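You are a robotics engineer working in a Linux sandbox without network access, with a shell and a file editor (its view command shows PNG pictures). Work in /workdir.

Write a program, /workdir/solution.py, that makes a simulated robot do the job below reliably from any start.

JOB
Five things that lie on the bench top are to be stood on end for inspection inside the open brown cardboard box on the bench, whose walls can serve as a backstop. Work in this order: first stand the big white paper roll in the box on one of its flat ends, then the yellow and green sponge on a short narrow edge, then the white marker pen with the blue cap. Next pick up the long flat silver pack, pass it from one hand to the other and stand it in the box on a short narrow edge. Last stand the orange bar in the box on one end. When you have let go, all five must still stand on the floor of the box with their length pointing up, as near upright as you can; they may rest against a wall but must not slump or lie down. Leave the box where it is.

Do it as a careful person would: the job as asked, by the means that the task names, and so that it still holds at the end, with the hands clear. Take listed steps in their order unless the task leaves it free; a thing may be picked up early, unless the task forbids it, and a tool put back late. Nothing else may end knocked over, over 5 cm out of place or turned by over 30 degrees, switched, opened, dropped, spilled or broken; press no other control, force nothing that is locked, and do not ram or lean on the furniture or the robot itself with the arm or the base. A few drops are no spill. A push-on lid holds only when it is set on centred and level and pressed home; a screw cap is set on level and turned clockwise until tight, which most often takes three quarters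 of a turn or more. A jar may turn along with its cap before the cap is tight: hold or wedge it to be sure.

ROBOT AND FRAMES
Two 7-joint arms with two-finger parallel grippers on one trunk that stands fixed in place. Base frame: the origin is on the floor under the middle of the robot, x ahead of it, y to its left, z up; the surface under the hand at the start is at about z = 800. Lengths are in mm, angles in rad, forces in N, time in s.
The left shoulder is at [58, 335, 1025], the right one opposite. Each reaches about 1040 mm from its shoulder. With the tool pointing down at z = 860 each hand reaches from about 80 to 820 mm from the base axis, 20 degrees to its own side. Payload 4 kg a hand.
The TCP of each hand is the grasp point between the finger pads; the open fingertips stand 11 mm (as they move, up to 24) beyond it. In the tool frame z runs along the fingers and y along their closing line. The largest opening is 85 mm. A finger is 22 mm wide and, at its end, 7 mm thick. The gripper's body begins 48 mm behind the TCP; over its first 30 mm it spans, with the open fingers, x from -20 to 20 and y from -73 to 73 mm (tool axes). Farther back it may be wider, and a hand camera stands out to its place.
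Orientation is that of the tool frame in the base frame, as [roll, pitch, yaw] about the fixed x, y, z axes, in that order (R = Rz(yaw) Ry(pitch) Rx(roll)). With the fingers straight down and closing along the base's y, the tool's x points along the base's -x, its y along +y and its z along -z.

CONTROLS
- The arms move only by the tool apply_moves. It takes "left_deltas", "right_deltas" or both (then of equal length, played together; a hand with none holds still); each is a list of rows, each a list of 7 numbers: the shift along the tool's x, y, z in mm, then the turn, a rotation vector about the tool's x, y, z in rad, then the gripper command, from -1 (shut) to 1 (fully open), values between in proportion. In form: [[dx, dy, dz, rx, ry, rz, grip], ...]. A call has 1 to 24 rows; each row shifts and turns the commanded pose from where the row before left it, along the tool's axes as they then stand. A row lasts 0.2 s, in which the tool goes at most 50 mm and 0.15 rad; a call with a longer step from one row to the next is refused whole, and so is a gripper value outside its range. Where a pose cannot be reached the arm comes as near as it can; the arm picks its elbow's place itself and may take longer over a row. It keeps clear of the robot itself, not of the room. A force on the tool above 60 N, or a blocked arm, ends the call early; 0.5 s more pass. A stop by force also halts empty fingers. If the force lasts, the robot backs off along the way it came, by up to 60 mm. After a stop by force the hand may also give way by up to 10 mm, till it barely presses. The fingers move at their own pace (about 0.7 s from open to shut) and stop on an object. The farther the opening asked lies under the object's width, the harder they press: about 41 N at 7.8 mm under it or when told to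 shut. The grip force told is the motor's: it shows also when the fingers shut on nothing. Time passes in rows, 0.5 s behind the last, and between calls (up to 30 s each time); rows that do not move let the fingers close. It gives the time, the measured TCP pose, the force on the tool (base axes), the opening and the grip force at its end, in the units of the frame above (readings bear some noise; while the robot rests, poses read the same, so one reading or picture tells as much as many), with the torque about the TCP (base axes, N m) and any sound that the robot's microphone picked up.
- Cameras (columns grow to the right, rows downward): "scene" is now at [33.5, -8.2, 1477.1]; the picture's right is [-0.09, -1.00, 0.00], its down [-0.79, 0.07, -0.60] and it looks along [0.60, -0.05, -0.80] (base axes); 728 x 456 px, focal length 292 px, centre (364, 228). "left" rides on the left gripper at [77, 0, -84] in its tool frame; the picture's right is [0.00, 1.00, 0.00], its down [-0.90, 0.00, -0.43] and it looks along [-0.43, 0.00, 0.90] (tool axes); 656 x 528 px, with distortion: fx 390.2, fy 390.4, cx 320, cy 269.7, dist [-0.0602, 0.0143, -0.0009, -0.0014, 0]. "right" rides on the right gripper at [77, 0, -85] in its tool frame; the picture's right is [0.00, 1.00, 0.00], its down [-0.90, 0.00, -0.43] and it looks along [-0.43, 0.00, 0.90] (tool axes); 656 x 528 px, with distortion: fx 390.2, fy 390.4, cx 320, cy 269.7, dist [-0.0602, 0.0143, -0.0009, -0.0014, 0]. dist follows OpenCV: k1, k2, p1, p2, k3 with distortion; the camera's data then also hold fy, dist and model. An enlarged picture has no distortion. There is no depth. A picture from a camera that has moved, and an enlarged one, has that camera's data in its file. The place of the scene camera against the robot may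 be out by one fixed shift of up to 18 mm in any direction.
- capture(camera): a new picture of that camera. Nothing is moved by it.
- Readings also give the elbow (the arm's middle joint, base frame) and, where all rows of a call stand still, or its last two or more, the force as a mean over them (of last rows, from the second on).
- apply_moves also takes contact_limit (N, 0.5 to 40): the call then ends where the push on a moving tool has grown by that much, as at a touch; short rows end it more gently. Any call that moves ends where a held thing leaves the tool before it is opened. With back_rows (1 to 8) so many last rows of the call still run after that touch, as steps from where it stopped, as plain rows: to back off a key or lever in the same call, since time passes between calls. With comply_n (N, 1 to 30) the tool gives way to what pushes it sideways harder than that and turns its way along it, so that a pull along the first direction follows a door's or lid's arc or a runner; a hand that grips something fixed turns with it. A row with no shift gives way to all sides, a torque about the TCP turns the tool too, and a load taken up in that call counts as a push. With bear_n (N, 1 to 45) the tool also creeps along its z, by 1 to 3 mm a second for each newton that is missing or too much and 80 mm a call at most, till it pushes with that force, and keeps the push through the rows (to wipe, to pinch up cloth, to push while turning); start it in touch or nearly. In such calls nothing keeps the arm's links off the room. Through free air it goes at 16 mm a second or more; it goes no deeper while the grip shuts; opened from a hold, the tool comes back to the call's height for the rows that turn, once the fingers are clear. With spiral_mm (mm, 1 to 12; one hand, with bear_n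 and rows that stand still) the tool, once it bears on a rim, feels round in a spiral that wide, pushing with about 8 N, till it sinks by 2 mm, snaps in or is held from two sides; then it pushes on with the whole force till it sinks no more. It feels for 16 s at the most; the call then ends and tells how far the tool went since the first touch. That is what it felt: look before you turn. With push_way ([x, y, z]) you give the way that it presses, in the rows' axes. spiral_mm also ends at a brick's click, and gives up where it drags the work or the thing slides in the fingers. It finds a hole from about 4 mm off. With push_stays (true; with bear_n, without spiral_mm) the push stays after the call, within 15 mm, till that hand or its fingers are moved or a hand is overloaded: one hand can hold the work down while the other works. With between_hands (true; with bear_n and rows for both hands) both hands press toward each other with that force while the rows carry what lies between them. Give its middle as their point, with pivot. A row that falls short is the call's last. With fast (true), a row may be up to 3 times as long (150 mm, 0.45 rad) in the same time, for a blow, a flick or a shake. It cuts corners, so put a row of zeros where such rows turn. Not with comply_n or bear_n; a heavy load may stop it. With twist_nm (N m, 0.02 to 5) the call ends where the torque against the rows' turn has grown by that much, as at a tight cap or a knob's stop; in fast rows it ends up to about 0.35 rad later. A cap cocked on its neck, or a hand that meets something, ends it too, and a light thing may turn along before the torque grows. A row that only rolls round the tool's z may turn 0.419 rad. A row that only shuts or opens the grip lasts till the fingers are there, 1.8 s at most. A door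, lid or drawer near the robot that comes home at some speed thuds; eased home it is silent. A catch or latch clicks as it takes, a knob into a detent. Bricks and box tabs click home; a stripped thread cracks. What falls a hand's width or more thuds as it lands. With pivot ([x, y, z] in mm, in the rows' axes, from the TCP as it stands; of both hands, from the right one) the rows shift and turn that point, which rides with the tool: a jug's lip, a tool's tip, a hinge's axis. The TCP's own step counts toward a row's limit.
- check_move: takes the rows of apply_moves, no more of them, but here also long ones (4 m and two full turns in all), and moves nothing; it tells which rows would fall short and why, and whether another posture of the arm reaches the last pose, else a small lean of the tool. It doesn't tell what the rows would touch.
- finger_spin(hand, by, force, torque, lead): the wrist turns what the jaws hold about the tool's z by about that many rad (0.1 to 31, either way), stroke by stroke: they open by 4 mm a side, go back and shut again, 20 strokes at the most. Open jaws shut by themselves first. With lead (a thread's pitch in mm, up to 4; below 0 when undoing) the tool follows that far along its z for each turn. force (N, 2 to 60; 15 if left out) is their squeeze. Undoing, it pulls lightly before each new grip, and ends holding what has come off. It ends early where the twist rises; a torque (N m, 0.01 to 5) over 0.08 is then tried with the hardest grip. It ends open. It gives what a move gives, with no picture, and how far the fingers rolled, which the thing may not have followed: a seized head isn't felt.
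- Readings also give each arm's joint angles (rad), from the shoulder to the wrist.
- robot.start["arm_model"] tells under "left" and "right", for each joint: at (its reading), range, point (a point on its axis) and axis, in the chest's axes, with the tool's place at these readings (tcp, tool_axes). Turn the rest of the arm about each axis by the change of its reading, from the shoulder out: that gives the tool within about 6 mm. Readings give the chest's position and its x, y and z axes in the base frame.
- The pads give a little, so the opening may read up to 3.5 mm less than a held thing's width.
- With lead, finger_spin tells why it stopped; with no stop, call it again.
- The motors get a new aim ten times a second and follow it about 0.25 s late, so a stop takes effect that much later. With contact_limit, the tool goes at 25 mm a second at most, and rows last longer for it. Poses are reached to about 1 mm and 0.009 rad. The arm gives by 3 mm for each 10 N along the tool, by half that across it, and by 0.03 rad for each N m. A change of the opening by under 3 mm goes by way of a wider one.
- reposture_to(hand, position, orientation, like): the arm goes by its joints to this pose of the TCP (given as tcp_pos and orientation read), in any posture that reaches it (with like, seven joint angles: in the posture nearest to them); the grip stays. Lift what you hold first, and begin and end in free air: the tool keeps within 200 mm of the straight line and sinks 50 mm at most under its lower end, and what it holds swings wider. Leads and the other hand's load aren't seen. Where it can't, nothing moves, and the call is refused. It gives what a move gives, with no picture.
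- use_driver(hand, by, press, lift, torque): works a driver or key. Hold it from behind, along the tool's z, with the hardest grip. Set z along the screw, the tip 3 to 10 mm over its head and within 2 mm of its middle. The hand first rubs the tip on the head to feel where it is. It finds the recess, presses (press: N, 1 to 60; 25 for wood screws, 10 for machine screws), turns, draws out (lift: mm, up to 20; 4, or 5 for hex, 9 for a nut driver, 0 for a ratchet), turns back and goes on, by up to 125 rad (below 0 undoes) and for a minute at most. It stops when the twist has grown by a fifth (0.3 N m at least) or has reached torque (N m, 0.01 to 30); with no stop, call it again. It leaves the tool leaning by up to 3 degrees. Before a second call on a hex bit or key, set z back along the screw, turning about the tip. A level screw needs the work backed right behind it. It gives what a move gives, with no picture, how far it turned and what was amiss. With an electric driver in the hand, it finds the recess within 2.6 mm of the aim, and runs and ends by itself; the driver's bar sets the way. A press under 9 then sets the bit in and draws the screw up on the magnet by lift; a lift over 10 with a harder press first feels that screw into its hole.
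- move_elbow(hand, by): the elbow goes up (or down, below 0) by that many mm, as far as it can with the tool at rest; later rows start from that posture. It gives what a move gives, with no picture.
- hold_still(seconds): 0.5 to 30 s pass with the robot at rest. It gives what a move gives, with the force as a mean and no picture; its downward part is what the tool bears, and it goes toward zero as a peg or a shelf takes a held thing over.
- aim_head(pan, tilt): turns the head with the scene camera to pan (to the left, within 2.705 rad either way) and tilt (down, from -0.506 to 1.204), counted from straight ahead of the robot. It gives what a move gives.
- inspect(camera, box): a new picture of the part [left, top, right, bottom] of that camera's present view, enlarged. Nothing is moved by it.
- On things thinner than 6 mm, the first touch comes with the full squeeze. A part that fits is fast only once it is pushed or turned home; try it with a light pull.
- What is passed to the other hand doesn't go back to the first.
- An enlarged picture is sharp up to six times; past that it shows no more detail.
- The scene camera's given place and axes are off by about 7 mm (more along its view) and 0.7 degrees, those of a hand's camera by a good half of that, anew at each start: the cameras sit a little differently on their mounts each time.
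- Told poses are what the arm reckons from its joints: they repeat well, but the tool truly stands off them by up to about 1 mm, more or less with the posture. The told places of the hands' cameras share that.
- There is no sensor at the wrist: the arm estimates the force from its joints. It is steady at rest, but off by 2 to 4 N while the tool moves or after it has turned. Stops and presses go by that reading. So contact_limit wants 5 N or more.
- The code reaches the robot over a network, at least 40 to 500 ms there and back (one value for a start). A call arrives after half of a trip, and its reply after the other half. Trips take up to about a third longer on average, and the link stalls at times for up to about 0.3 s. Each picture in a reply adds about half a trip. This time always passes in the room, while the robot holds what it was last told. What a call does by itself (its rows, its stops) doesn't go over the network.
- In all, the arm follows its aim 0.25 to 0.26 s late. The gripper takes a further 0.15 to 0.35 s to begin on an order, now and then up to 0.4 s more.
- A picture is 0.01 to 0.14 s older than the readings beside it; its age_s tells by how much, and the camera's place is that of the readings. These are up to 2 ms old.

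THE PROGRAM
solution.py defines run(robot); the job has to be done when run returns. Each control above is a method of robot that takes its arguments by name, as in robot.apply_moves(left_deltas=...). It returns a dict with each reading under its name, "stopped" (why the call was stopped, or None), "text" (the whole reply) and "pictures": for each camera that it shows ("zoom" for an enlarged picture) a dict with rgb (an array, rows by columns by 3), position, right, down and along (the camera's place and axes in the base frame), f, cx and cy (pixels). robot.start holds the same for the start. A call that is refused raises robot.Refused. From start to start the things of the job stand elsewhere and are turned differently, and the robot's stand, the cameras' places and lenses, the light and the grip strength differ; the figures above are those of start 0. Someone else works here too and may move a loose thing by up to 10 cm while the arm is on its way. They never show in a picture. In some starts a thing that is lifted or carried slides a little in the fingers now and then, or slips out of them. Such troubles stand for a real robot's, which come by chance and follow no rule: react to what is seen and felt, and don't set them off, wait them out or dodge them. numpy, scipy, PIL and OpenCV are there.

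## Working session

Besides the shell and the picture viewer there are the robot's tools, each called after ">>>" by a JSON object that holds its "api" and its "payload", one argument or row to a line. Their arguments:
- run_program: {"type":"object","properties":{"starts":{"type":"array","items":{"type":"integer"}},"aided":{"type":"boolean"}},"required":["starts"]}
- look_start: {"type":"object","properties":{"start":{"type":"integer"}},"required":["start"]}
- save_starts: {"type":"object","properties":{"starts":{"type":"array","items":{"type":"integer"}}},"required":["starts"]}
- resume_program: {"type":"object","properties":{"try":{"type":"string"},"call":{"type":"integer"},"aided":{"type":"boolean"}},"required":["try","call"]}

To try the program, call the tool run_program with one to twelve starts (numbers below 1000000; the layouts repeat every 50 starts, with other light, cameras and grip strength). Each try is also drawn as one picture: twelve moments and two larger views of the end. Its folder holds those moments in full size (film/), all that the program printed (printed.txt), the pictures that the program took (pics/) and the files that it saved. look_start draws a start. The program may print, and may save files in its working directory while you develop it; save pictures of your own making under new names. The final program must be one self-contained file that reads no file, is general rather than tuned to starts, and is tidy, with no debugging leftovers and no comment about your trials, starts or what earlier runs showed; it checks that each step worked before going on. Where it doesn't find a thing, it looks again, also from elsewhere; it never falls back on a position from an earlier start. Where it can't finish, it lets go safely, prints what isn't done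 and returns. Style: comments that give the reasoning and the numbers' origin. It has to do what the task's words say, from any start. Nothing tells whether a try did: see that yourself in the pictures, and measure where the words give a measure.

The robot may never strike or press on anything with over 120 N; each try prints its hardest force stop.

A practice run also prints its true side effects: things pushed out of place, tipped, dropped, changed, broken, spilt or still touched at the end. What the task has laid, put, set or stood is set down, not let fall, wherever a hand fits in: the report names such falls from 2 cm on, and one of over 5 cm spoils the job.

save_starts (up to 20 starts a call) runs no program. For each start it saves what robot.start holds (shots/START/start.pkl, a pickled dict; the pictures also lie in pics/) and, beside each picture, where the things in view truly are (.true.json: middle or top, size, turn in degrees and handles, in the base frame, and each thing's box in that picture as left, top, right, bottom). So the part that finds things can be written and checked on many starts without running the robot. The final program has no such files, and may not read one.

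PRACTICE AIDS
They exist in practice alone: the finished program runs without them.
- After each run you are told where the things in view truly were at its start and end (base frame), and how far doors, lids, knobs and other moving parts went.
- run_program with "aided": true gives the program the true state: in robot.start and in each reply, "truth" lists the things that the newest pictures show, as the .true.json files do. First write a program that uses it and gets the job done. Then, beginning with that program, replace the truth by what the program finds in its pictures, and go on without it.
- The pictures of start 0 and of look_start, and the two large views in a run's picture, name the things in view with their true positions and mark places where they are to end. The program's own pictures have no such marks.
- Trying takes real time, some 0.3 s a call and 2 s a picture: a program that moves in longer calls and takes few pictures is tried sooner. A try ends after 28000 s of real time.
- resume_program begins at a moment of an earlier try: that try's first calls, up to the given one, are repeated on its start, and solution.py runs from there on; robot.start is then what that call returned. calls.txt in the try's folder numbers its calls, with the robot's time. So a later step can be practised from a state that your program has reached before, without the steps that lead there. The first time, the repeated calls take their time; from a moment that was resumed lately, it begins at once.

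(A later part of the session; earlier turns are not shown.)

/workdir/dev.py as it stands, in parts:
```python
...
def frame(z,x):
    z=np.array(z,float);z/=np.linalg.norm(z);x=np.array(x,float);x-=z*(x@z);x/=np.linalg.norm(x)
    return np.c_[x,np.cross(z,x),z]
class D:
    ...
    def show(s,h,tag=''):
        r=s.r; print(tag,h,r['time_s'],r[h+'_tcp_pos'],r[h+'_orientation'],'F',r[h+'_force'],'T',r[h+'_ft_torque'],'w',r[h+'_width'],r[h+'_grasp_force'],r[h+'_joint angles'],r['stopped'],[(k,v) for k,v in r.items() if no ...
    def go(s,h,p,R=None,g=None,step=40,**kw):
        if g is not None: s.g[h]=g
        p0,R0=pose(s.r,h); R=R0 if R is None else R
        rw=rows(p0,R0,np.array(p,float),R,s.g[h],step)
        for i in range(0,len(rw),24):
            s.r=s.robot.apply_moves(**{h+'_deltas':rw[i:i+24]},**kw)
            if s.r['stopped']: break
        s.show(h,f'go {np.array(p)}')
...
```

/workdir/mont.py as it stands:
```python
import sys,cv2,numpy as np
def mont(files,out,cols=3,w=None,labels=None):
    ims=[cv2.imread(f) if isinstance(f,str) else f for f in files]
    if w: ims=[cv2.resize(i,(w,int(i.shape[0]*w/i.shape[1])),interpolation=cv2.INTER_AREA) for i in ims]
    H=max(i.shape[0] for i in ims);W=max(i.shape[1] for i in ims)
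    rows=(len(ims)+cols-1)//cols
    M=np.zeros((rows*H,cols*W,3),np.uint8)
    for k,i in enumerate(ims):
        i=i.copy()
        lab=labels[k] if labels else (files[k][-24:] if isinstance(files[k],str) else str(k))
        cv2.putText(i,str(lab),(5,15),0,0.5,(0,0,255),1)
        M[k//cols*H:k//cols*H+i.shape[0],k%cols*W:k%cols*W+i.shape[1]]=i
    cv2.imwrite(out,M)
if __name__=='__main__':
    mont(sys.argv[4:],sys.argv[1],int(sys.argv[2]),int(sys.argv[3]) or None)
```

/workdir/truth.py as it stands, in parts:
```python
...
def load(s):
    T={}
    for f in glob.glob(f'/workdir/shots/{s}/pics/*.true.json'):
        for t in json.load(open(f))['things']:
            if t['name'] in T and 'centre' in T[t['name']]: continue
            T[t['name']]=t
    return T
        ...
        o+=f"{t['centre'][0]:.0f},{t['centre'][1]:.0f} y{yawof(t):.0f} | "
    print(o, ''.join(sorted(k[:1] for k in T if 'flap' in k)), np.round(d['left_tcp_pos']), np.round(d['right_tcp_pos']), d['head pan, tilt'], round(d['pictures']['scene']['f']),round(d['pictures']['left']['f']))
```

```bash
cd /workdir; R=$(ls -d runs/* | tail -1); grep -E "TRUTH|grip|stopped" $R/printed.txt | cut -c1-250
```

```text
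grip -1 right 5.7 [440.2, -349.8, 823.5] [-3.142, 0.0, 3.142] F [0.9, -0.9, 1.7] T [0.37, -0.22, -0.02] w 30.0 40.8 [-0.407, 0.565, -0.489, 2.025, 0.428, 0.649, 2.779] None []
go [ 540.  -420.   859.5] right 14.9 [540.5, -418.6, 892.3] [0.564, -1.569, -3.0] F [0.3, -0.1, 1.6] T [-0.1, 0.1, 0.12] w 30.0 40.7 [-1.358, 1.314, -0.681, 2.002, -1.288, 0.918, 3.054] stopped in row 3 (right hand): the force on the tool changed by 
TRUTH {'name': 'crisp bar', 'centre': [548.0, -412.0, 862.0], 'size': [30.0, 28.0, 125.0], 'yaw': 130.0, 'tilt': 180, 'foot_top_z': [800.0, 925.0]}
grip 0.03529411764705892 right 16.7 [540.6, -418.6, 892.3] [-2.594, -1.571, 0.157] F [0.7, 0.5, 0.4] T [-0.09, 0.08, 0.02] w 44.9 0.0 [-1.356, 1.314, -0.681, 2.002, -1.288, 0.918, 3.054] None []
TRUTH {'name': 'crisp bar', 'centre': [610.0, -359.0, 814.0], 'size': [30.0, 28.0, 125.0], 'yaw': 127.0, 'tilt': 90, 'foot_top_z': [800.0, 828.0]}
TRUTH {'name': 'crisp bar', 'centre': [610.0, -359.0, 814.0], 'size': [30.0, 28.0, 125.0], 'yaw': 127.0, 'tilt': 90, 'foot_top_z': [800.0, 828.0]}
grip -1 right 34.1 [460.4, -150.1, 821.0] [3.141, 0.002, 3.142] F [-4.2, 0.2, -3.7] T [-0.15, -0.65, -0.85] w 49.1 39.4 [-0.047, 0.733, -0.723, 1.831, 0.648, 0.827, 2.138] None []
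go [ 540. -200.  875.] right 44.7 [539.8, -199.7, 892.9] [-3.035, -1.565, 0.592] F [-1.0, -0.6, 1.2] T [-0.01, 0.26, -0.1] w 49.1 39.4 [-1.213, 2.087, -1.332, 2.374, 0.119, -0.513, 2.026] stopped in row 9 (right hand): the force on the tool changed b
TRUTH {'name': 'dried fish pack', 'centre': [549.0, -192.0, 883.0], 'size': [49.0, 20.0, 166.0], 'yaw': 130.0, 'tilt': 180, 'foot_top_z': [800.0, 966.0]}
grip 0.4847058823529413 right 46.5 [539.8, -199.6, 892.9] [-3.082, -1.565, 0.64] F [-0.8, -0.6, 0.5] T [-0.07, 0.22, -0.09] w 63.2 0.1 [-1.211, 2.086, -1.332, 2.374, 0.119, -0.513, 2.026] None []
TRUTH {'name': 'dried fish pack', 'centre': [537.0, -163.0, 810.0], 'size': [49.0, 20.0, 166.0], 'yaw': 109.0, 'tilt': 90, 'foot_top_z': [800.0, 820.0]}
TRUTH {'name': 'dried fish pack', 'centre': [537.0, -163.0, 810.0], 'size': [49.0, 20.0, 166.0], 'yaw': 109.0, 'tilt': 90, 'foot_top_z': [800.0, 820.0]}
go [433.43 240.92 900.  ] left 60.4 [440.1, 244.7, 921.5] [3.129, -0.005, 1.843] F [-0.4, 0.0, 0.5] T [0.0, -0.18, -0.05] w 42.9 0.1 [-0.567, 1.18, -1.824, 1.866, 1.134, 1.688, 3.067] stopped in row 11 (left hand): the arm was blocked (upper arm on s
go [433.43 240.92 825.  ] left 62.4 [440.8, 245.4, 901.6] [3.094, -0.024, 1.84] F [-0.5, -1.1, 1.4] T [0.04, -0.16, -0.03] w 42.9 0.1 [-0.564, 1.143, -1.735, 1.916, 1.159, 1.599, 3.058] stopped in row 3 (left hand): the arm was blocked (upper arm on 
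grip -1 left 64.0 [440.8, 245.3, 901.6] [3.094, -0.023, 1.84] F [-0.3, -0.9, 1.4] T [0.0, -0.12, -0.01] w 0.0 32.9 [-0.564, 1.145, -1.737, 1.915, 1.159, 1.599, 3.058] None [('hardest press of base, trunk or arm so far', '52 N'), ('stops so far', 2)]
TRUTH {'name': 'marker pen', 'centre': [435.0, 226.0, 809.0], 'size': [135.0, 20.0, 18.0], 'yaw': 96.0, 'tilt': 0, 'foot_top_z': [800.0, 818.0]}
grip -0.6705882352941177 left 74.2 [449.7, 99.2, 865.5] [2.672, -0.131, 1.422] F [-0.9, -0.1, 0.1] T [-0.06, -0.19, 0.05] w 14.0 0.1 [-0.051, 1.185, -1.59, 2.11, 1.634, 1.66, 2.841] None [('hardest press of base, trunk or arm so far', '52 N'), ('stop
TRUTH {'name': 'marker pen', 'centre': [435.0, 226.0, 809.0], 'size': [135.0, 20.0, 18.0], 'yaw': 96.0, 'tilt': 0, 'foot_top_z': [800.0, 818.0]}
TRUTH {'name': 'marker pen', 'centre': [435.0, 226.0, 809.0], 'size': [135.0, 20.0, 18.0], 'yaw': 96.0, 'tilt': 0, 'foot_top_z': [800.0, 818.0]}
grip -1 left 86.4 [469.0, 185.4, 945.7] [2.877, -0.05, 1.558] F [-1.2, -0.9, -1.4] T [-0.08, -0.38, 0.07] w 0.0 33.4 [-0.267, 1.358, -2.084, 1.916, 1.452, 2.047, 3.065] None [('hardest press of base, trunk or arm so far', '52 N'), ('stops so far', 2)
TRUTH {'name': 'sponge', 'centre': [508.0, 215.0, 816.0], 'corners': [[544.0, 175.0, 803.0], [531.0, 264.0, 829.0], [472.0, 255.0, 803.0], [485.0, 166.0, 803.0]], 'top_z': 832.0}
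grip -0.6705882352941177 left 97.1 [482.2, 195.0, 915.3] [2.852, -0.058, 1.585] F [-1.2, -1.1, -0.9] T [0.22, -0.18, 0.05] w 14.0 0.0 [-0.283, 1.429, -2.051, 1.958, 1.543, 2.051, 3.061] None [('hardest press of base, trunk or arm so far', '52 N'), ('
TRUTH {'name': 'sponge', 'centre': [508.0, 215.0, 816.0], 'corners': [[544.0, 175.0, 803.0], [531.0, 264.0, 829.0], [472.0, 255.0, 803.0], [485.0, 166.0, 803.0]], 'top_z': 832.0}
TRUTH {'name': 'sponge', 'centre': [508.0, 215.0, 816.0], 'corners': [[544.0, 175.0, 803.0], [531.0, 264.0, 829.0], [472.0, 255.0, 803.0], [485.0, 166.0, 803.0]], 'top_z': 832.0}
```

```bash
cd /workdir; R=$(ls -d runs/* | tail -1); grep -E "blocked" $R/printed.txt | cut -c1-600; ls $R/film
```

```text
go [433.43 240.92 900.  ] left 60.4 [440.1, 244.7, 921.5] [3.129, -0.005, 1.843] F [-0.4, 0.0, 0.5] T [0.0, -0.18, -0.05] w 42.9 0.1 [-0.567, 1.18, -1.824, 1.866, 1.134, 1.688, 3.067] stopped in row 11 (left hand): the arm was blocked (upper arm on something outside); the commanded pose is now the measured one [('the left upper arm leant on something, up to 27 N', ''), ('stops so far', 1)]
go [433.43 240.92 825.  ] left 62.4 [440.8, 245.4, 901.6] [3.094, -0.024, 1.84] F [-0.5, -1.1, 1.4] T [0.04, -0.16, -0.03] w 42.9 0.1 [-0.564, 1.143, -1.735, 1.916, 1.159, 1.599, 3.058] stopped in row 3 (left hand): the arm was blocked (upper arm on something outside); the commanded pose is now the measured one [('the left upper arm leant on something, up to 57 N', ''), ('hardest press of base, trunk or arm so far', '52 N'), ('stops so far', 2)]
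00_0s.png
01_12s.png
02_20s.png
03_31s.png
04_42s.png
05_49s.png
06_67s.png
07_73s.png
08_81s.png
09_92s.png
10_100s.png
11_103s.png
```

View /workdir/runs/009_start0/film.png

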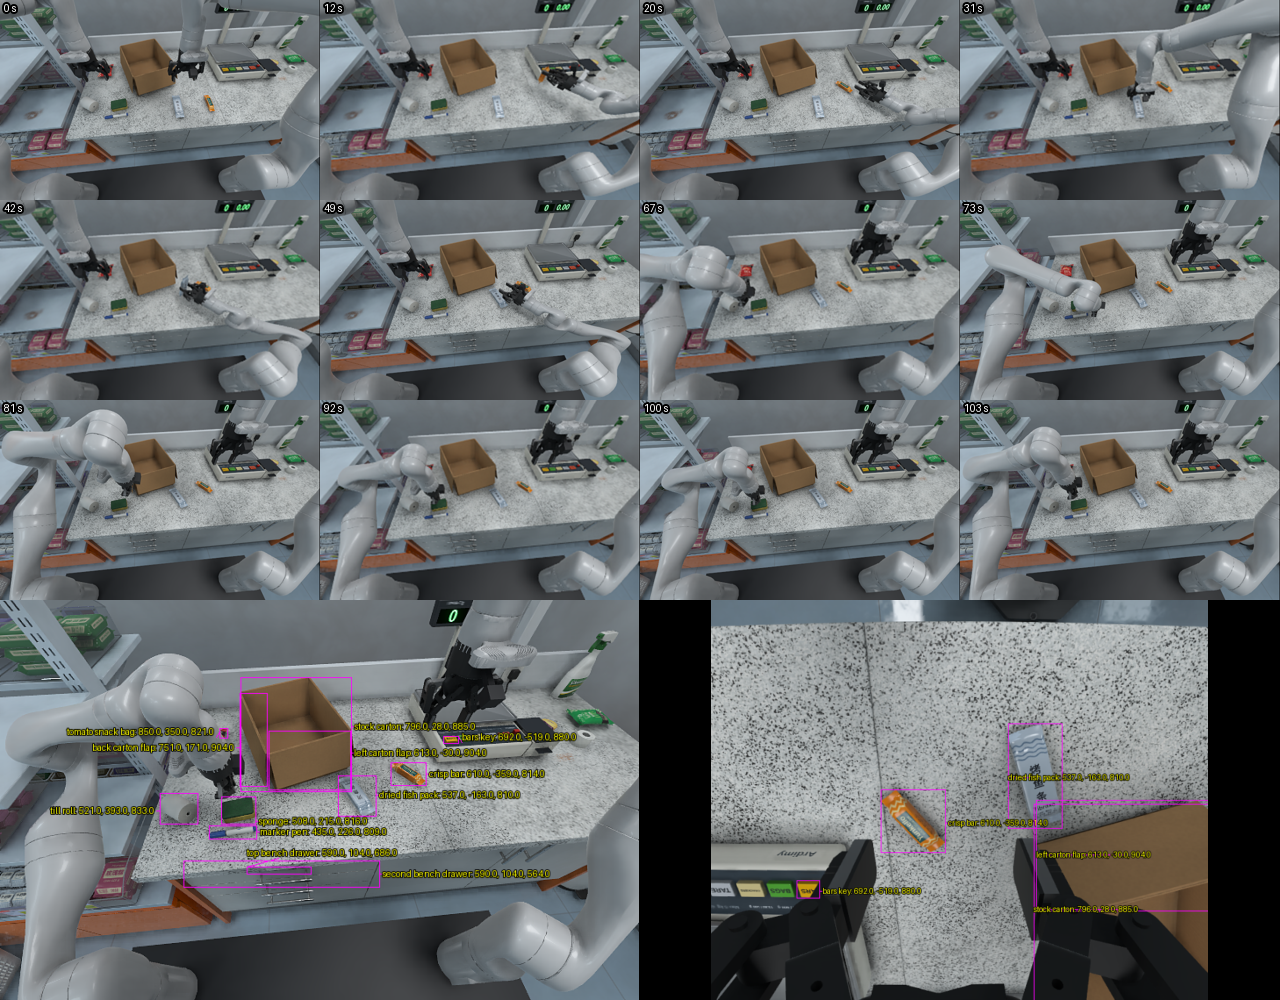

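```bash
cd /workdir; cat > kin.py <<'E'
import numpy as np
from scipy.spatial.transform import Rotation as Rot
class Kin:
    def __init__(s,start,h):
        m=start['arm_model'][h]; C=np.array(start['chest axes']).T; c=np.array(start['chest position'])
        pts=np.array(m['point'])@C.T+c; ax=np.array(m['axis'])@C.T; ax/=np.linalg.norm(ax,axis=1)[:,None]
        tcp=C@np.array(m['tcp'])+c; R=C@np.array(m['tool_axes']).T
        for i in range(7):
            Q=Rot.from_rotvec(-ax[i]*m['at'][i]).as_matrix()
            pts[i+1:]=(pts[i+1:]-pts[i])@Q.T+pts[i]; ax[i+1:]=ax[i+1:]@Q.T; tcp=Q@(tcp-pts[i])+pts[i]; R=Q@R
        s.pts,s.ax,s.tcp,s.R=pts,ax,tcp,R; s.lim=np.array(m['range'])
    def fk(s,q):
        R=np.eye(3);p=np.zeros(3);P=[];A=[]
        for i in range(7):
            P.append(R@s.pts[i]+p);A.append(R@s.ax[i])
            Q=Rot.from_rotvec(s.ax[i]*q[i]).as_matrix(); p=p+R@(s.pts[i]-Q@s.pts[i]); R=R@Q
        return R@s.tcp+p,R@s.R,np.array(P),np.array(A)
    def jac(s,q):
        p,R,P,A=s.fk(q); return np.r_[np.cross(A,p-P).T,A.T]
if __name__=='__main__':
    import pickle
    np.set_printoptions(precision=3,suppress=True)
    for n in (0,7):
      d=pickle.load(open(f'shots/{n}/start.pkl','rb'))
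      for h in('left','right'):
        k=Kin(d,h); print(k.pts,k.ax,k.tcp,k.R,sep='\n')
E
python3 kin.py | head -42
cat > solution.py <<'E'
import sys; sys.path.insert(0,'/workdir')
from dev import *
from kin import Kin
def run(robot):
    d=D(robot); K={h:Kin(robot.start,h) for h in('left','right')}
    def rep(h,q):
        p,R,_,_=K[h].fk(np.array(q)); t=d.r['time_s']; t0=time.time(); q0=np.array(d.r[h+'_joint angles'])
        try: d.r=robot.reposture_to(hand=h,position=list(p),orientation=list(Rot.from_matrix(R).as_euler('xyz')),like=list(q))
        except robot.Refused as e: print('REFUSED',e); return
        print('want',np.array(q),p,'dt',d.r['time_s']-t,'real',time.time()-t0,'maxdq',abs(q0-q).max()); d.show(h)
    rep('right',[0.0,0.4,0,1.5,0,1.24,1.57])
    rep('right',[0.0,0.4,0,1.5,0,1.24,-1.57])
    rep('right',[0.3,0.6,0.5,1.5,-0.4,0.5,0])
    rep('right',[0.32,0.62,0.5,1.5,-0.4,0.5,0])
    rep('right',[0.3,1.0,0.0,0.6,0.0,0.5,1.57])
    rep('right',[0.3,0.6,0.0,1.6,0.0,-0.5,1.57])
    rep('right',[-0.3,0.3,0,1.5,0,1.3,1.57])
    log=[]
    rng=np.random.default_rng(0)
    for q in ([0.0,0.4,0,1.5,0,1.24,1.57],[0.3,0.6,-0.9,1.5,0.5,1.0,0],[0.3,1.0,0.0,0.6,0.0,0.5,1.57],[-0.3,0.5,0.9,1.5,-0.5,1.0,-2.6]):
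        rep('right',q)
        for k in range(6):
            if k%2==0: v=rng.normal(size=3); v*=12/np.linalg.norm(v); w=rng.normal(size=3)*0.02*(k>0)
            else: v=-v;w=-w
            q0=d.r['right_joint angles']; t0=time.time()
            rw=[list(v)+list(w)+[1]]*5
            d.r=robot.apply_moves(right_deltas=rw); log.append((q0,rw,d.r['right_joint angles'])); d.show('right',f'{time.time()-t0:.2f}')
    pickle.dump(log,open('log.pkl','wb'))
    rep('right',[-0.3,0.3,0,1.5,0,1.3,1.57])
    rep('left',[0.6,0.4,0,1.5,0,1.24,1.57])
    pics=[]
    for pan,tilt in [(0.9,0.3),(0.9,0.8),(0,0.3),(-0.6,0.5),(1.57,0.6)]:
        robot.aim_head(pan=pan,tilt=tilt); t0=time.time(); pics.append(robot.capture(camera='scene')['pictures']['scene']); print('pic',time.time()-t0)
    rep('left',[0.0,-0.3,0,1.5,0,1.24,1.57])
    for P,z in [([450,-100,1300],[0,1,0.2]),([250,-100,1100],[0.3,1,0.2]),([650,-100,1300],[-0.2,1,0.2])]:
        d.go('right',P,frame(z,[0,0,1])); pics.append(robot.capture(camera='right')['pictures']['right'])
    pickle.dump(pics,open('pics.pkl','wb'))
E
```

```text
[[  59.966  329.888  896.4  ]
 [  59.99   335.237 1024.8  ]
 [  59.987  341.638 1235.165]
 [  59.956  335.304 1445.526]
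 [  59.963  328.952 1654.024]
 [  59.91   328.739 1759.953]
 [  59.946  328.554 1927.453]]
[[ 0.  0. -1.]
 [ 0.  1.  0.]
 [ 0.  0.  1.]
 [ 0.  1. -0.]
 [ 0.  0.  1.]
 [ 0.  1.  0.]
 [ 0.  0.  1.]]
[  59.963  328.619 2069.453]
[[-1. -0.  0.]
 [ 0. -1.  0.]
 [ 0.  0.  1.]]
[[  59.834 -330.112  896.4  ]
 [  59.829 -335.516 1024.8  ]
 [  59.813 -341.908 1235.169]
 [  59.886 -335.481 1445.602]
 [  59.894 -329.173 1653.966]
 [  59.899 -328.989 1759.862]
 [  59.836 -328.83  1927.362]]
[[ 0.  0.  1.]
 [ 0.  1.  0.]
 [ 0.  0. -1.]
 [ 0.  1.  0.]
 [ 0.  0. -1.]
 [ 0.  1.  0.]
 [ 0.  0. -1.]]
[  59.839 -328.812 2069.362]
[[-1. -0. -0.]
 [ 0. -1. -0.]
 [-0. -0.  1.]]
[[  59.966  329.788  896.4  ]
 [  59.953  335.17  1024.8  ]
 [  59.934  341.517 1235.153]
 [  59.924  335.204 1445.629]
 [  60.002  328.86  1654.02 ]
 [  59.921  328.705 1760.002]
```

>>> {"api": "run_program", "payload": {
  "starts": [0],
  "aided": true
}}

```text
start 0: the program ran to its end; ended at 146 s after 54 calls; force stops 0; side effects: none; picture: runs/010_start0/film.png
truly, at the start (base frame, mm): till roll middle [521.0, 393.0, 833.0], turned -126.0 degrees; sponge middle [508.0, 215.0, 816.0]; marker pen middle [435.0, 226.0, 809.0], turned 96.0 degrees; dried fish pack middle [470.0, -150.0, 810.0], turned -90.0 degrees; crisp bar middle [470.0, -350.0, 814.0], turned -90.0 degrees; left carton flap middle [610.0, -31.0, 904.0], turned to 12.0 degrees (shut 0.0, open 270.0); back carton flap middle [751.0, 171.0, 904.0], turned to 11.9 degrees (shut 0.0, open 270.0); top bench drawer middle [590.0, 104.0, 686.0], slid to 0.0 (shut 0.0, open 455.0); stock carton middle [796.0, 28.0, 885.0], turned 17.0 degrees; front carton flap middle [841.0, -116.0, 904.0], turned to 11.9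 degrees (shut 0.0, open 270.0)
truly, at the end (base frame, mm): till roll middle [521.0, 393.0, 833.0], turned -126.0 degrees; sponge middle [508.0, 215.0, 816.0]; marker pen middle [435.0, 226.0, 809.0], turned 96.0 degrees; left carton flap middle [610.0, -31.0, 904.0], turned to 12.0 degrees (shut 0.0, open 270.0)
truly, parts that move: left carton flap turns from 0 (shut) to 270 (open) degrees: 12 at the start, 12 to 12 on the way, 12 at the end; back carton flap turns from 0 (shut) to 270 (open) degrees: 11.9 at the start, 11.9 to 11.9 on the way, 11.9 at the end; top bench drawer slides from 0 (shut) to 455 (open) mm: 0 at the start, 0 to 0 on the way, 0 at the end; front carton flap turns from 0 (shut) to 270 (open) degrees: 11.9 at the start, 11.9 to 11.9 on the way, 11.9 at the end; bars key slides from 0 (shut) to 3 (open) mm: -0 at the start, -0 to -0 on the way, -0 at the end; bags key slides from 0 (shut) to 3 (open) mm: -0 at the start, -0 to -0 on the way, -0 at the end; crackers key slides from 0 (shut) to 3 (open) mm: -0 at the start, -0 to -0 on the way, -0 at the end; tare key slides from 0 (shut) to 3 (open) mm: -0 at the start, -0 to -0 on the way, -0 at the end
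5, 1.506, -0.517, 0.998, -2.588] None []
1.58 right 97.6 [415.8, -815.9, 983.9] [-3.096, 0.302, 2.449] F [-1.3, -1.5, -1.4] T [0.15, -0.23, 0.09] w 85.0 0.1 [-0.485, 0.625, 0.827, 1.407, -0.627, 1.044, -2.442] None []
2.14 right 99.3 [419.3, -772.6, 1024.8] [-3.058, 0.335, 2.421] F [-0.9, 0.4, -1.7] T [-0.27, -0.02, 0.1] w 85.0 0.0 [-0.295, 0.508, 0.923, 1.496, -0.52, 1.012, -2.583] None []
1.52 right 101.1 [417.7, -720.3, 994.6] [2.983, 0.328, 2.347] F [-1.7, -1.7, -2.2] T [0.02, -0.19, 0.24] w 85.0 0.1 [-0.387, 0.442, 0.822, 1.663, -0.696, 1.002, -2.456] None []
1.47 right 102.9 [419.0, -773.1, 1022.9] [-3.056, 0.333, 2.423] F [-1.3, -0.3, -1.4] T [-0.05, -0.17, 0.19] w 85.0 0.0 [-0.295, 0.511, 0.923, 1.497, -0.522, 1.011, -2.58] None []
want [-0.3   0.3   0.    1.5   0.    1.3   1.57] [ 483.75 -459.99 1046.15] dt 12.899999999999991 real 11.892909049987793 maxdq 4.15
 right 115.8 [483.7, -459.4, 1046.0] [3.098, -0.005, 1.271] F [0.4, -0.1, 3.3] T [0.29, -0.13, 0.22] w 85.0 0.2 [-0.34, 0.3, -0.052, 1.503, 0.012, 1.295, 1.56] None []
want [0.6  0.4  0.   1.5  0.   1.24 1.57] [ 440.34   67.86 1001.22] dt 4.200000000000003 real 4.22368049621582 maxdq 1.1159999999999999
 left 120.0 [440.6, 68.3, 1001.3] [-3.14, 0.005, -2.168] F [-0.6, -0.9, -1.3] T [0.15, -0.09, -0.05] w 85.0 0.0 [0.578, 0.401, -0.038, 1.499, 0.021, 1.239, 1.548] None []
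pic 2.5884625911712646
pic 1.3309011459350586
pic 1.1994149684906006
pic 1.1623938083648682
pic 1.2330000400543213
want [ 0.   -0.3   0.    1.5   0.    1.24  1.57] [ 428.43  328.43 1304.3 ] dt 14.5 real 2.467601776123047 maxdq 0.7010000000000001
 left 134.5 [428.4, 328.5, 1304.4] [-2.44, -0.003, -1.573] F [0.3, -1.3, -1.8] T [0.06, -0.3, 0.13] w 85.0 0.1 [0.026, -0.3, 0.017, 1.499, 0.007, 1.241, 1.564] None []
go [ 450 -100 1300] right 137.8 [451.4, -99.5, 1298.8] [-0.012, -1.384, -1.559] F [2.2, -2.2, 3.7] T [-0.63, 0.19, 1.18] w 85.0 0.0 [-0.471, 0.372, -0.379, 1.831, -1.55, 1.696, 2.159] None []
go [ 250 -100 1100] right 141.5 [324.1, -99.1, 1173.5] [-0.017, -1.377, -1.735] F [2.1, -1.0, 3.9] T [-0.55, 0.3, 1.05] w 85.0 0.0 [-1.026, 0.559, -0.958, 2.529, -1.536, 1.316, 2.878] None [('right hand out of reach, approached as far as the arm can', 'row 6 (row 6: joint 4 at its end (1 is at the shoulder); short by 34.0 mm and 0.035 rad)')]
go [ 650 -100 1300] right 145.0 [650.1, -100.7, 1300.5] [0.016, -1.377, -1.389] F [2.3, -1.8, 1.9] T [-0.38, 0.16, 1.06] w 85.0 0.1 [-0.33, 1.049, -0.817, 0.709, -1.082, 1.606, 1.574] None []
```

```bash
cd /workdir; R=$(ls -d runs/* | tail -1); grep -E "want|REFU|pic|^ right|^ left" $R/printed.txt | cut -c1-220 | head -36
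```

```text
want [0.   0.4  0.   1.5  0.   1.24 1.57] [ 521.67 -328.92 1001.25] dt 3.5 real 3.122011661529541 maxdq 0.9099999999999999
 right 3.5 [522.0, -329.3, 1001.1] [-3.138, -0.005, 1.573] F [2.1, -1.9, 2.9] T [0.62, 0.22, 0.17] w 85.0 0.2 [-0.028, 0.405, -0.033, 1.494, 0.009, 1.246, 1.566] None []
want [ 0.    0.4   0.    1.5   0.    1.24 -1.57] [ 521.73 -328.89 1001.25] dt 9.9 real 8.182278871536255 maxdq 3.136
 right 13.4 [521.6, -329.2, 1001.3] [-3.138, 0.0, -1.572] F [0.5, -1.4, 1.9] T [0.49, -0.08, 0.14] w 85.0 0.0 [0.019, 0.398, 0.03, 1.503, -0.01, 1.237, -1.562] None []
want [ 0.3  0.6  0.5  1.5 -0.4  0.5  0. ] [ 742.92 -364.37  980.35] dt 5.4 real 5.26162314414978 maxdq 1.562
 right 18.8 [742.7, -364.3, 980.0] [-3.035, -0.614, -0.363] F [2.7, -1.0, 4.2] T [0.36, 0.58, 0.41] w 85.0 0.1 [0.286, 0.597, 0.476, 1.499, -0.375, 0.497, -0.019] None []
want [ 0.32  0.62  0.5   1.5  -0.4   0.5   0.  ] [ 742.5  -351.02  967.51] dt 1.0 real 1.544466495513916 maxdq 0.03400000000000003
 right 19.8 [742.4, -351.3, 967.2] [-3.051, -0.6, -0.339] F [3.8, -2.0, 4.6] T [0.53, 0.58, 0.44] w 85.0 0.1 [0.307, 0.616, 0.476, 1.503, -0.368, 0.492, -0.028] None []
want [0.3  1.   0.   0.6  0.   0.5  1.57] [ 953.16  -52.6  1086.71] dt 5.5 real 4.708499193191528 maxdq 1.598
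 right 25.3 [953.6, -52.4, 1085.9] [2.105, 0.002, 1.871] F [2.5, -0.2, 2.9] T [0.15, 0.25, 0.41] w 85.0 0.0 [0.291, 1.005, -0.03, 0.59, 0.04, 0.51, 1.555] None []
want [ 0.3   0.6   0.    1.6   0.   -0.5   1.57] [ 822.47  -93.02 1147.29] dt 3.8000000000000007 real 3.867173910140991 maxdq 1.0100000000000002
 right 29.1 [822.7, -93.2, 1147.1] [1.705, -0.002, 1.873] F [1.9, -0.9, 1.8] T [0.17, 0.16, 0.39] w 85.0 0.1 [0.304, 0.599, 0.01, 1.599, 0.016, -0.49, 1.55] None []
want [-0.3   0.3   0.    1.5   0.    1.3   1.57] [ 483.75 -459.99 1046.15] dt 6.100000000000001 real 5.165082216262817 maxdq 1.79
 right 35.2 [483.3, -459.8, 1046.1] [3.094, 0.002, 1.274] F [1.6, -2.0, 3.0] T [0.66, 0.05, 0.1] w 85.0 0.0 [-0.29, 0.295, 0.012, 1.508, -0.003, 1.293, 1.578] None []
want [0.   0.4  0.   1.5  0.   1.24 1.57] [ 521.67 -328.92 1001.25] dt 1.6999999999999957 real 2.2329213619232178 maxdq 0.29
 right 36.9 [522.1, -328.8, 1001.2] [3.14, -0.002, 1.571] F [1.5, -0.7, 3.1] T [0.3, -0.06, 0.11] w 85.0 0.0 [-0.009, 0.4, -0.01, 1.499, 0.002, 1.239, 1.569] None []
want [ 0.3  0.6 -0.9  1.5  0.5  1.   0. ] [403.69  98.26 988.2 ] dt 5.399999999999999 real 4.326648712158203 maxdq 1.557
 right 52.8 [403.5, 98.2, 988.2] [3.121, -0.276, 1.269] F [2.9, -1.5, 3.9] T [0.38, 0.36, 0.23] w 85.0 0.1 [0.316, 0.585, -0.866, 1.504, 0.473, 0.986, 0.021] None []
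want [0.3  1.   0.   0.6  0.   0.5  1.57] [ 953.16  -52.6  1086.71] dt 5.400000000000006 real 5.331496953964233 maxdq 1.5490000000000002
 right 68.9 [953.0, -52.5, 1086.6] [2.103, -0.005, 1.868] F [0.9, -0.7, 3.3] T [0.15, 0.3, 0.09] w 85.0 0.1 [0.288, 1.002, -0.04, 0.599, 0.054, 0.503, 1.541] None []
want [-0.3  0.5  0.9  1.5 -0.5  1.  -2.6] [ 419.96 -771.42 1024.31] dt 12.899999999999991 real 10.808212041854858 maxdq 4.134
 right 92.3 [419.5, -771.7, 1024.8] [-3.054, 0.339, 2.43] F [-0.9, -0.8, -1.5] T [0.17, 0.02, -0.01] w 85.0 0.1 [-0.291, 0.503, 0.918, 1.503, -0.515, 1.002, -2.581] None []
want [-0.3   0.3   0.    1.5   0.    1.3   1.57] [ 483.75 -459.99 1046.15] dt 12.899999999999991 real 11.892909049987793 maxdq 4.15
 right 115.8 [483.7, -459.4, 1046.0] [3.098, -0.005, 1.271] F [0.4, -0.1, 3.3] T [0.29, -0.13, 0.22] w 85.0 0.2 [-0.34, 0.3, -0.052, 1.503, 0.012, 1.295, 1.56] None []
want [0.6  0.4  0.   1.5  0.   1.24 1.57] [ 440.34   67.86 1001.22] dt 4.200000000000003 real 4.22368049621582 maxdq 1.1159999999999999
 left 120.0 [440.6, 68.3, 1001.3] [-3.14, 0.005, -2.168] F [-0.6, -0.9, -1.3] T [0.15, -0.09, -0.05] w 85.0 0.0 [0.578, 0.401, -0.038, 1.499, 0.021, 1.239, 1.548] None []
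pic 2.5884625911712646
pic 1.3309011459350586
pic 1.1994149684906006
pic 1.1623938083648682
pic 1.2330000400543213
want [ 0.   -0.3   0.    1.5   0.    1.24  1.57] [ 428.43  328.43 1304.3 ] dt 14.5 real 2.467601776123047 maxdq 0.7010000000000001
 left 134.5 [428.4, 328.5, 1304.4] [-2.44, -0.003, -1.573] F [0.3, -1.3, -1.8] T [0.06, -0.3, 0.13] w 85.0 0.1 [0.026, -0.3, 0.017, 1.499, 0.007, 1.241, 1.564] None []
```

```bash
cd /workdir; cat > t1.py <<'E'
import pickle,numpy as np
from kin import *
np.set_printoptions(precision=3,suppress=True,linewidth=200)
d=pickle.load(open('shots/0/start.pkl','rb')); K=Kin(d,'right')
for q0,rw,q1 in pickle.load(open('runs/010_start0/log.pkl','rb')):
    q=np.array(q0); p,R,_,_=K.fk(q)
    for r in rw:
      for s in range(4):
        p=p+R@np.array(r[:3])/4; R=R@Rot.from_rotvec(np.array(r[3:6])/4).as_matrix()
        for it in range(3):
            pp,RR,_,_=K.fk(q); e=np.r_[p-pp,Rot.from_matrix(R@RR.T).as_rotvec()]
            q=q+np.linalg.pinv(K.jac(q))@e
    print(np.array(q0),np.array(q1)-q0,q-q1)
E
python3 t1.py; python3 - <<'E'
import pickle
from mont import mont
P=pickle.load(open('/workdir/runs/010_start0/pics.pkl','rb'))
mont([p['rgb'][...,::-1].copy() for p in P],'/workdir/v/m.png',3)
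E
```

```text
[-0.009  0.4   -0.01   1.499  0.002  1.239  1.569] [ 0.018  0.031 -0.013  0.156  0.008 -0.183 -0.033] [ 0.003  0.     0.008 -0.004 -0.005 -0.     0.005]
[ 0.009  0.431 -0.023  1.655  0.01   1.056  1.536] [-0.026 -0.031  0.    -0.152 -0.001  0.183  0.028] [ 0.005 -0.     0.005 -0.    -0.003  0.     0.001]
[-0.017  0.4   -0.023  1.503  0.009  1.239  1.564] [ 0.143 -0.02  -0.001 -0.046  0.089 -0.049 -0.178] [-0.001 -0.003  0.003  0.01  -0.004 -0.006  0.005]
[ 0.126  0.38  -0.024  1.457  0.098  1.19   1.386] [-0.149  0.023 -0.006  0.04  -0.088  0.051  0.174] [ 0.007 -0.001  0.004 -0.003  0.002  0.004 -0.002]
[-0.023  0.403 -0.03   1.497  0.01   1.241  1.56 ] [-0.07  -0.082  0.018  0.028  0.044 -0.025  0.102] [ 0.002  0.001  0.004 -0.    -0.003  0.001  0.004]
[-0.093  0.321 -0.012  1.525  0.054  1.216  1.662] [ 0.067  0.086 -0.026 -0.029 -0.035  0.028 -0.105] [ 0.    -0.004  0.004  0.001 -0.005 -0.004 -0.001]
[ 0.316  0.585 -0.866  1.504  0.473  0.986  0.021] [-0.016  0.08   0.016 -0.183  0.     0.108  0.115] [-0.001  0.001 -0.007 -0.001  0.008  0.001 -0.006]
[ 0.3    0.665 -0.85   1.321  0.473  1.094  0.136] [ 0.011 -0.077 -0.024  0.185  0.009 -0.106 -0.12 ] [ 0.006 -0.004  0.014 -0.001 -0.018 -0.003  0.012]
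[ 0.311  0.588 -0.874  1.506  0.482  0.988  0.016] [ 0.183  0.019  0.076 -0.253  0.054  0.23  -0.063] [ 0.    -0.    -0.005  0.008  0.01  -0.002 -0.006]
[ 0.494  0.607 -0.798  1.253  0.536  1.218 -0.047] [-0.175 -0.022 -0.061  0.246 -0.07  -0.225  0.073] [-0.008  0.003 -0.011  0.001  0.004 -0.003 -0.002]
[ 0.319  0.585 -0.859  1.499  0.466  0.993  0.026] [-0.195 -0.098 -0.083  0.213 -0.108 -0.124  0.061] [-0.004  0.008 -0.009 -0.007  0.001  0.01  -0.001]
[ 0.124  0.487 -0.942  1.712  0.358  0.869  0.087] [ 0.185  0.101  0.071 -0.209  0.113  0.122 -0.066] [ 0.013 -0.01   0.021  0.004 -0.005 -0.007  0.004]
[ 0.288  1.002 -0.04   0.599  0.054  0.503  1.541] [-0.052  0.204 -0.054 -0.356 -0.028  0.153  0.093] [-0.001 -0.     0.004  0.007 -0.002 -0.006 -0.   ]
[ 0.236  1.206 -0.094  0.243  0.026  0.656  1.634] [ 0.052 -0.206  0.05   0.359  0.039 -0.159 -0.095] [-0.     0.001 -0.001 -0.006 -0.008  0.01   0.002]
[ 0.288  1.    -0.044  0.602  0.065  0.497  1.539] [-0.005  0.1   -0.118 -0.242 -0.105  0.105 -0.038] [-0.     0.004  0.004 -0.017 -0.005  0.013  0.006]
[ 0.283  1.1   -0.162  0.36  -0.04   0.602  1.501] [ 0.005 -0.096  0.11   0.239  0.112 -0.103  0.031] [ 0.002 -0.005  0.007  0.014 -0.001 -0.012 -0.003]
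[ 0.288  1.004 -0.052  0.599  0.072  0.499  1.532] [ 0.098  0.043  0.11  -0.075  0.019 -0.085 -0.178] [ 0.001 -0.001  0.002 -0.004 -0.006  0.005 -0.002]
[0.386 1.047 0.058 0.524 0.091 0.414 1.354] [-0.103 -0.045 -0.123  0.092 -0.007  0.064  0.18 ] [ 0.004  0.004  0.011 -0.015 -0.005  0.017 -0.001]
[-0.291  0.503  0.918  1.503 -0.515  1.002 -2.581] [-0.051  0.132 -0.03  -0.21  -0.05   0.091 -0.075] [-0.006 -0.003 -0.004 -0.001 -0.001  0.     0.011]
[-0.342  0.635  0.888  1.293 -0.565  1.093 -2.656] [ 0.058 -0.132  0.037  0.213  0.048 -0.095  0.068] [ 0.001  0.003 -0.001 -0.001  0.003  0.003 -0.005]
[-0.284  0.503  0.925  1.506 -0.517  0.998 -2.588] [-0.201  0.122 -0.098 -0.099 -0.11   0.046  0.146] [ 0.003 -0.003 -0.     0.004 -0.001 -0.006 -0.002]
[-0.485  0.625  0.827  1.407 -0.627  1.044 -2.442] [ 0.19  -0.117  0.096  0.089  0.107 -0.032 -0.141] [ 0.007 -0.002  0.001  0.006  0.003 -0.007 -0.001]
[-0.295  0.508  0.923  1.496 -0.52   1.012 -2.583] [-0.092 -0.066 -0.101  0.167 -0.176 -0.01   0.127] [-0.005  0.001 -0.003 -0.004 -0.001  0.005  0.003]
[-0.387  0.442  0.822  1.663 -0.696  1.002 -2.456] [ 0.092  0.069  0.101 -0.166  0.174  0.009 -0.124] [ 0.004 -0.004  0.002  0.004  0.003 -0.004 -0.006]
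```

View /workdir/v/m.png

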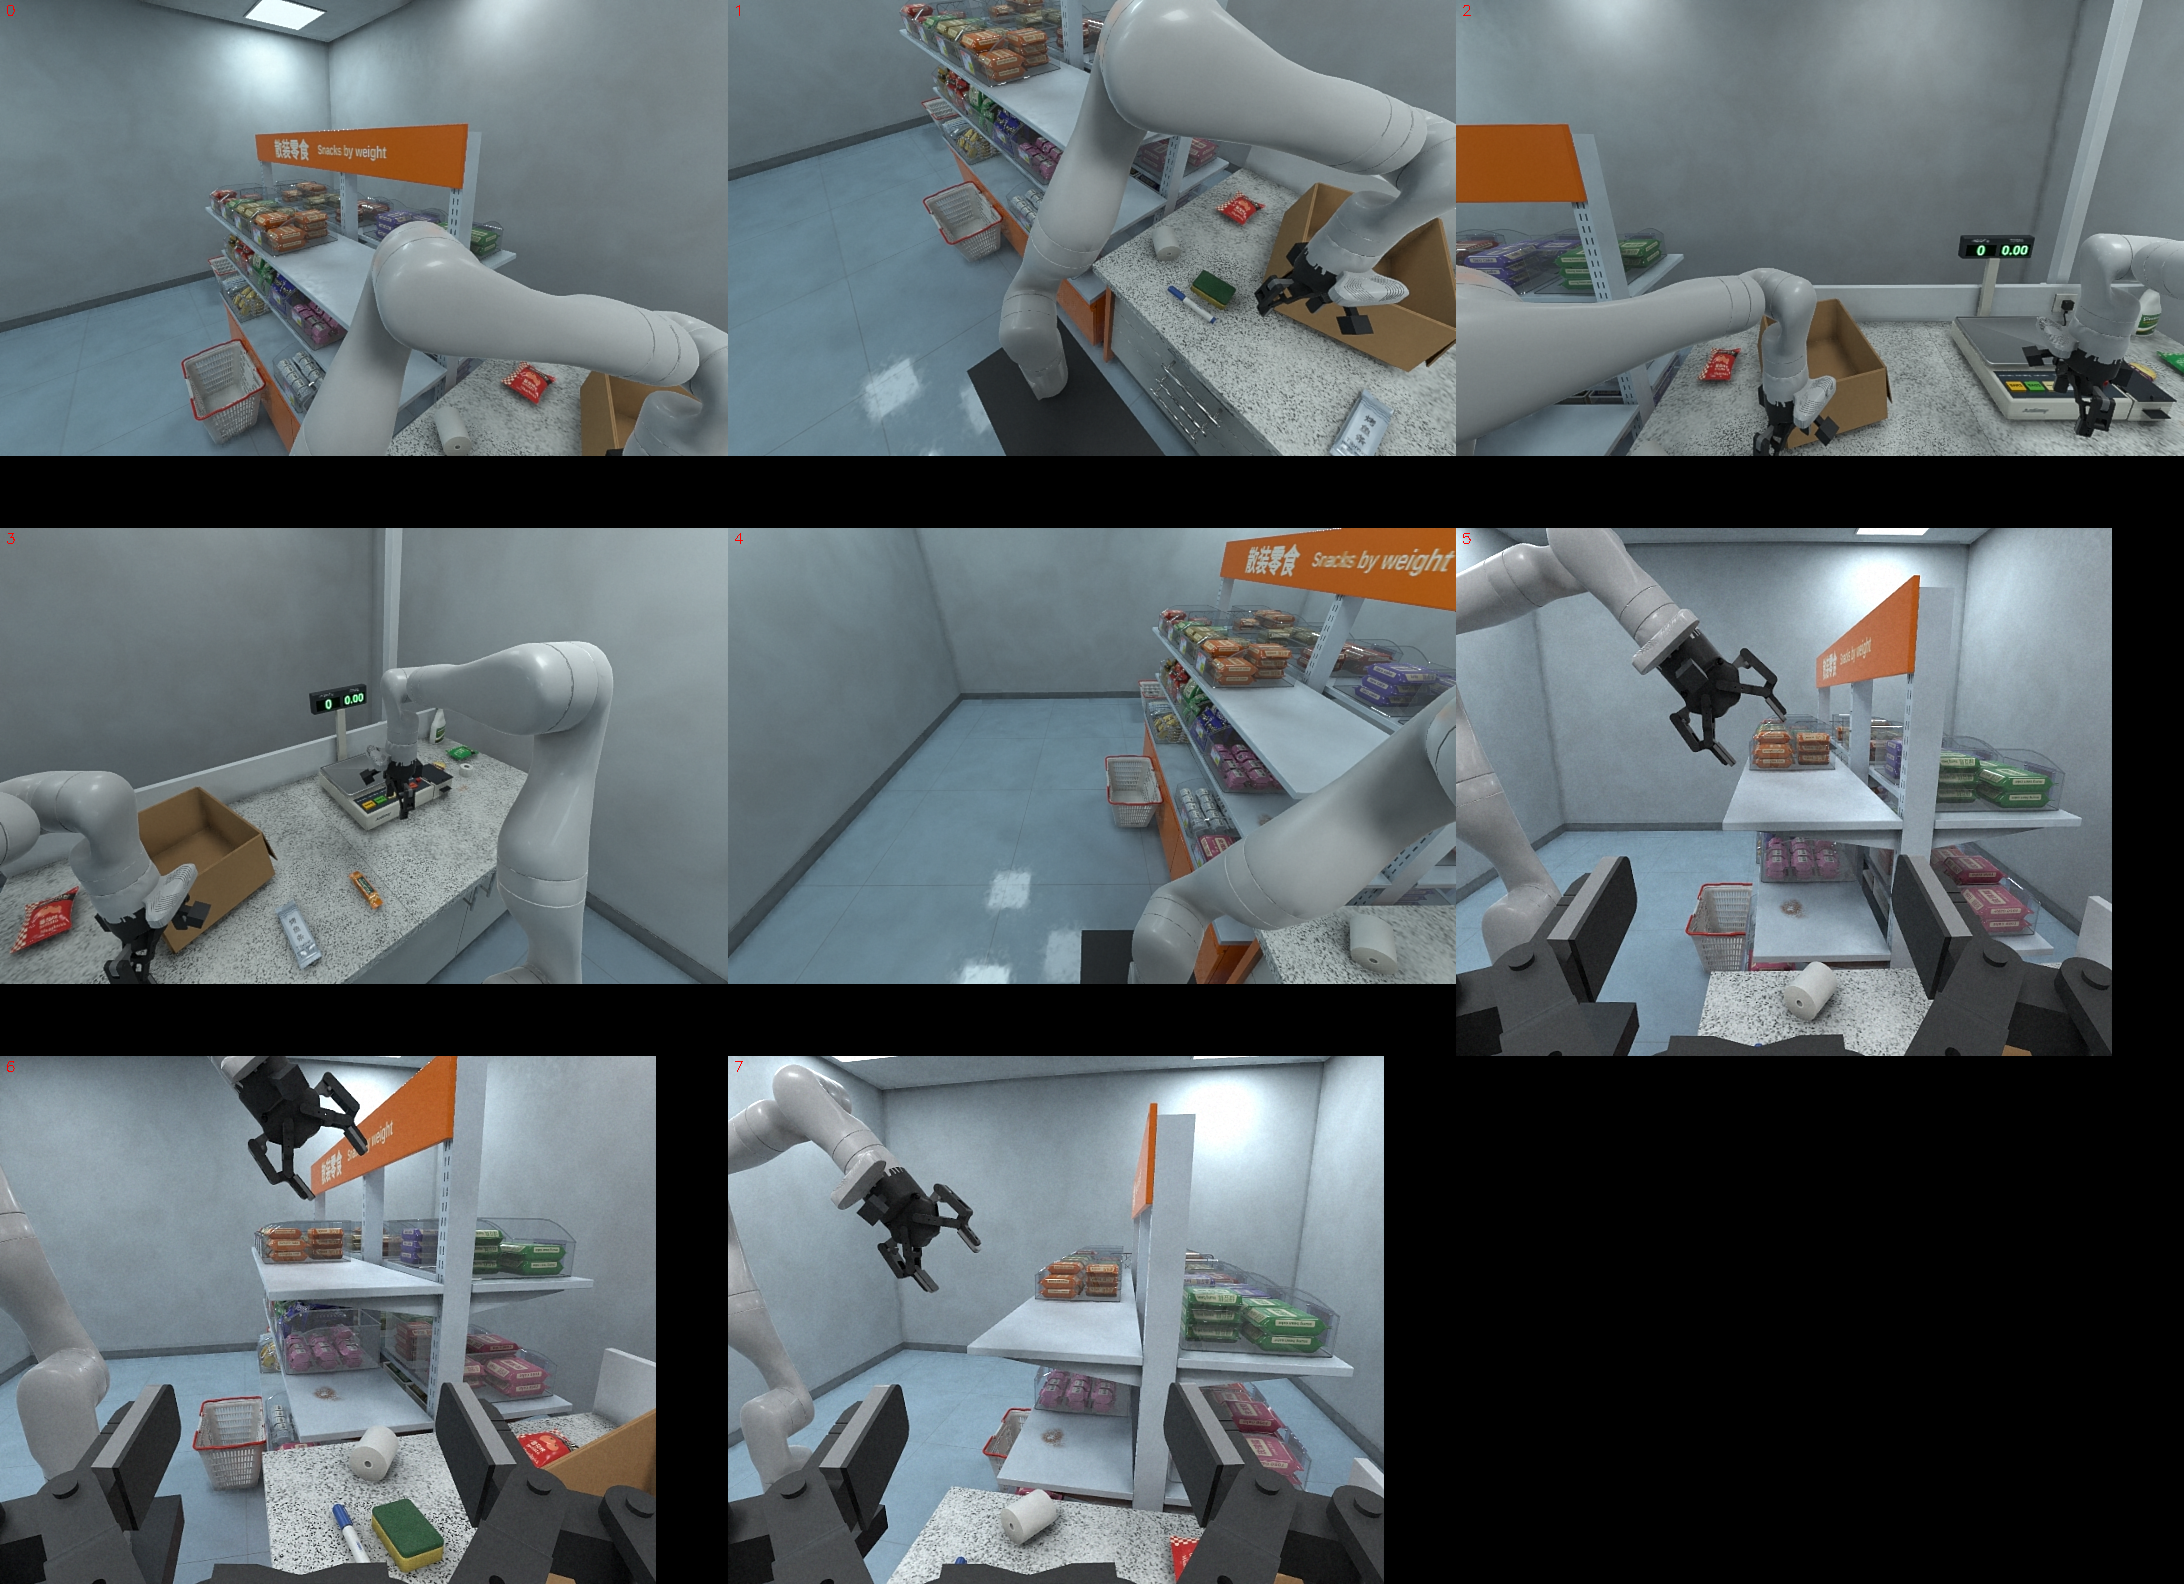

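```bash
cd /workdir; cat > t2.py <<'E'
import pickle,numpy as np,cv2
np.set_printoptions(precision=0,suppress=True)
P=pickle.load(open('runs/010_start0/pics.pkl','rb'))
S=pickle.load(open('shots/0/start.pkl','rb'))['pictures']
def ray(c,u,v):
    K=np.array([[c['f'],0,c['cx']],[0,c.get('fy',c['f']),c['cy']],[0,0,1]])
    x,y=cv2.undistortPoints(np.array([[[u,v]]],float),K,np.array(c.get('dist',np.zeros(5))))[0,0]
    d=x*c['right']+y*c['down']+c['along']; return c['position'],d/np.linalg.norm(d)
def tri(*o):
    A=0;b=0
    for c,u,v in o:
        p,d=ray(c,u,v); M=np.eye(3)-np.outer(d,d);A=A+M;b=b+M@p
    return np.linalg.solve(A,b)
def onz(c,u,v,z):
    p,d=ray(c,u,v); return p+d*(z-p[2])/d[2]
print('shelf corner',tri((P[5],268,298),(P[6],270,236),(P[7],241,295)))
print('shelf back corner',tri((P[5],625,290),(P[6],593,226),(P[7],625,314)))
print('upright top',tri((P[5],500,60),(P[7],468,59)))
print('bench corner',tri((P[5],255,443),(P[6],264,394),(P[7],223,431)))
print('backsplash top left',tri((P[5],636,368),(P[6],607,293),(P[7],633,402)))
s=S['scene']
for n,u,v,z in [('bench FL',147,318,800),('bench BL',205,112,800),('back mid',440,104,800),('scale FL',497,180,800),('scale FR',640,176,800),('scale pan BL',469,100,915),('pan FL',477,134,915),('bench F right',640,283,800)]: print(n,onz(s,u,v,z))
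print('display',tri((P[2],503,236),(P[3],309,163)), tri((P[2],503,258),(P[3],312,187)),tri((P[2],578,258),(P[3],366,175)))
print('pan BL',tri((P[2],498,318),(P[3],323,237)),'pan FL',tri((P[2],520,365),(P[3],354,268)))
E
python3 t2.py
```

```text
shelf corner [ 346.  548. 1104.]
shelf back corner [1102.  565. 1107.]
upright top [ 775.  555. 1547.]
bench corner [318. 477. 811.]
backsplash top left [1115.  508.  956.]
bench FL [324. 479. 800.]
bench BL [1204.  549.  800.]
back mid [1176. -440.  800.]
scale FL [ 701. -513.  800.]
scale FR [ 676. -999.  800.]
scale pan BL [ 998. -477.  915.]
pan FL [ 797. -440.  915.]
bench F right [ 303. -739.  800.]
display [1189. -566. 1165.] [1113. -539. 1092.] [ 935. -690. 1167.]
pan BL [1223. -618.  758.] pan FL [ 1563. -1000.   186.]
```

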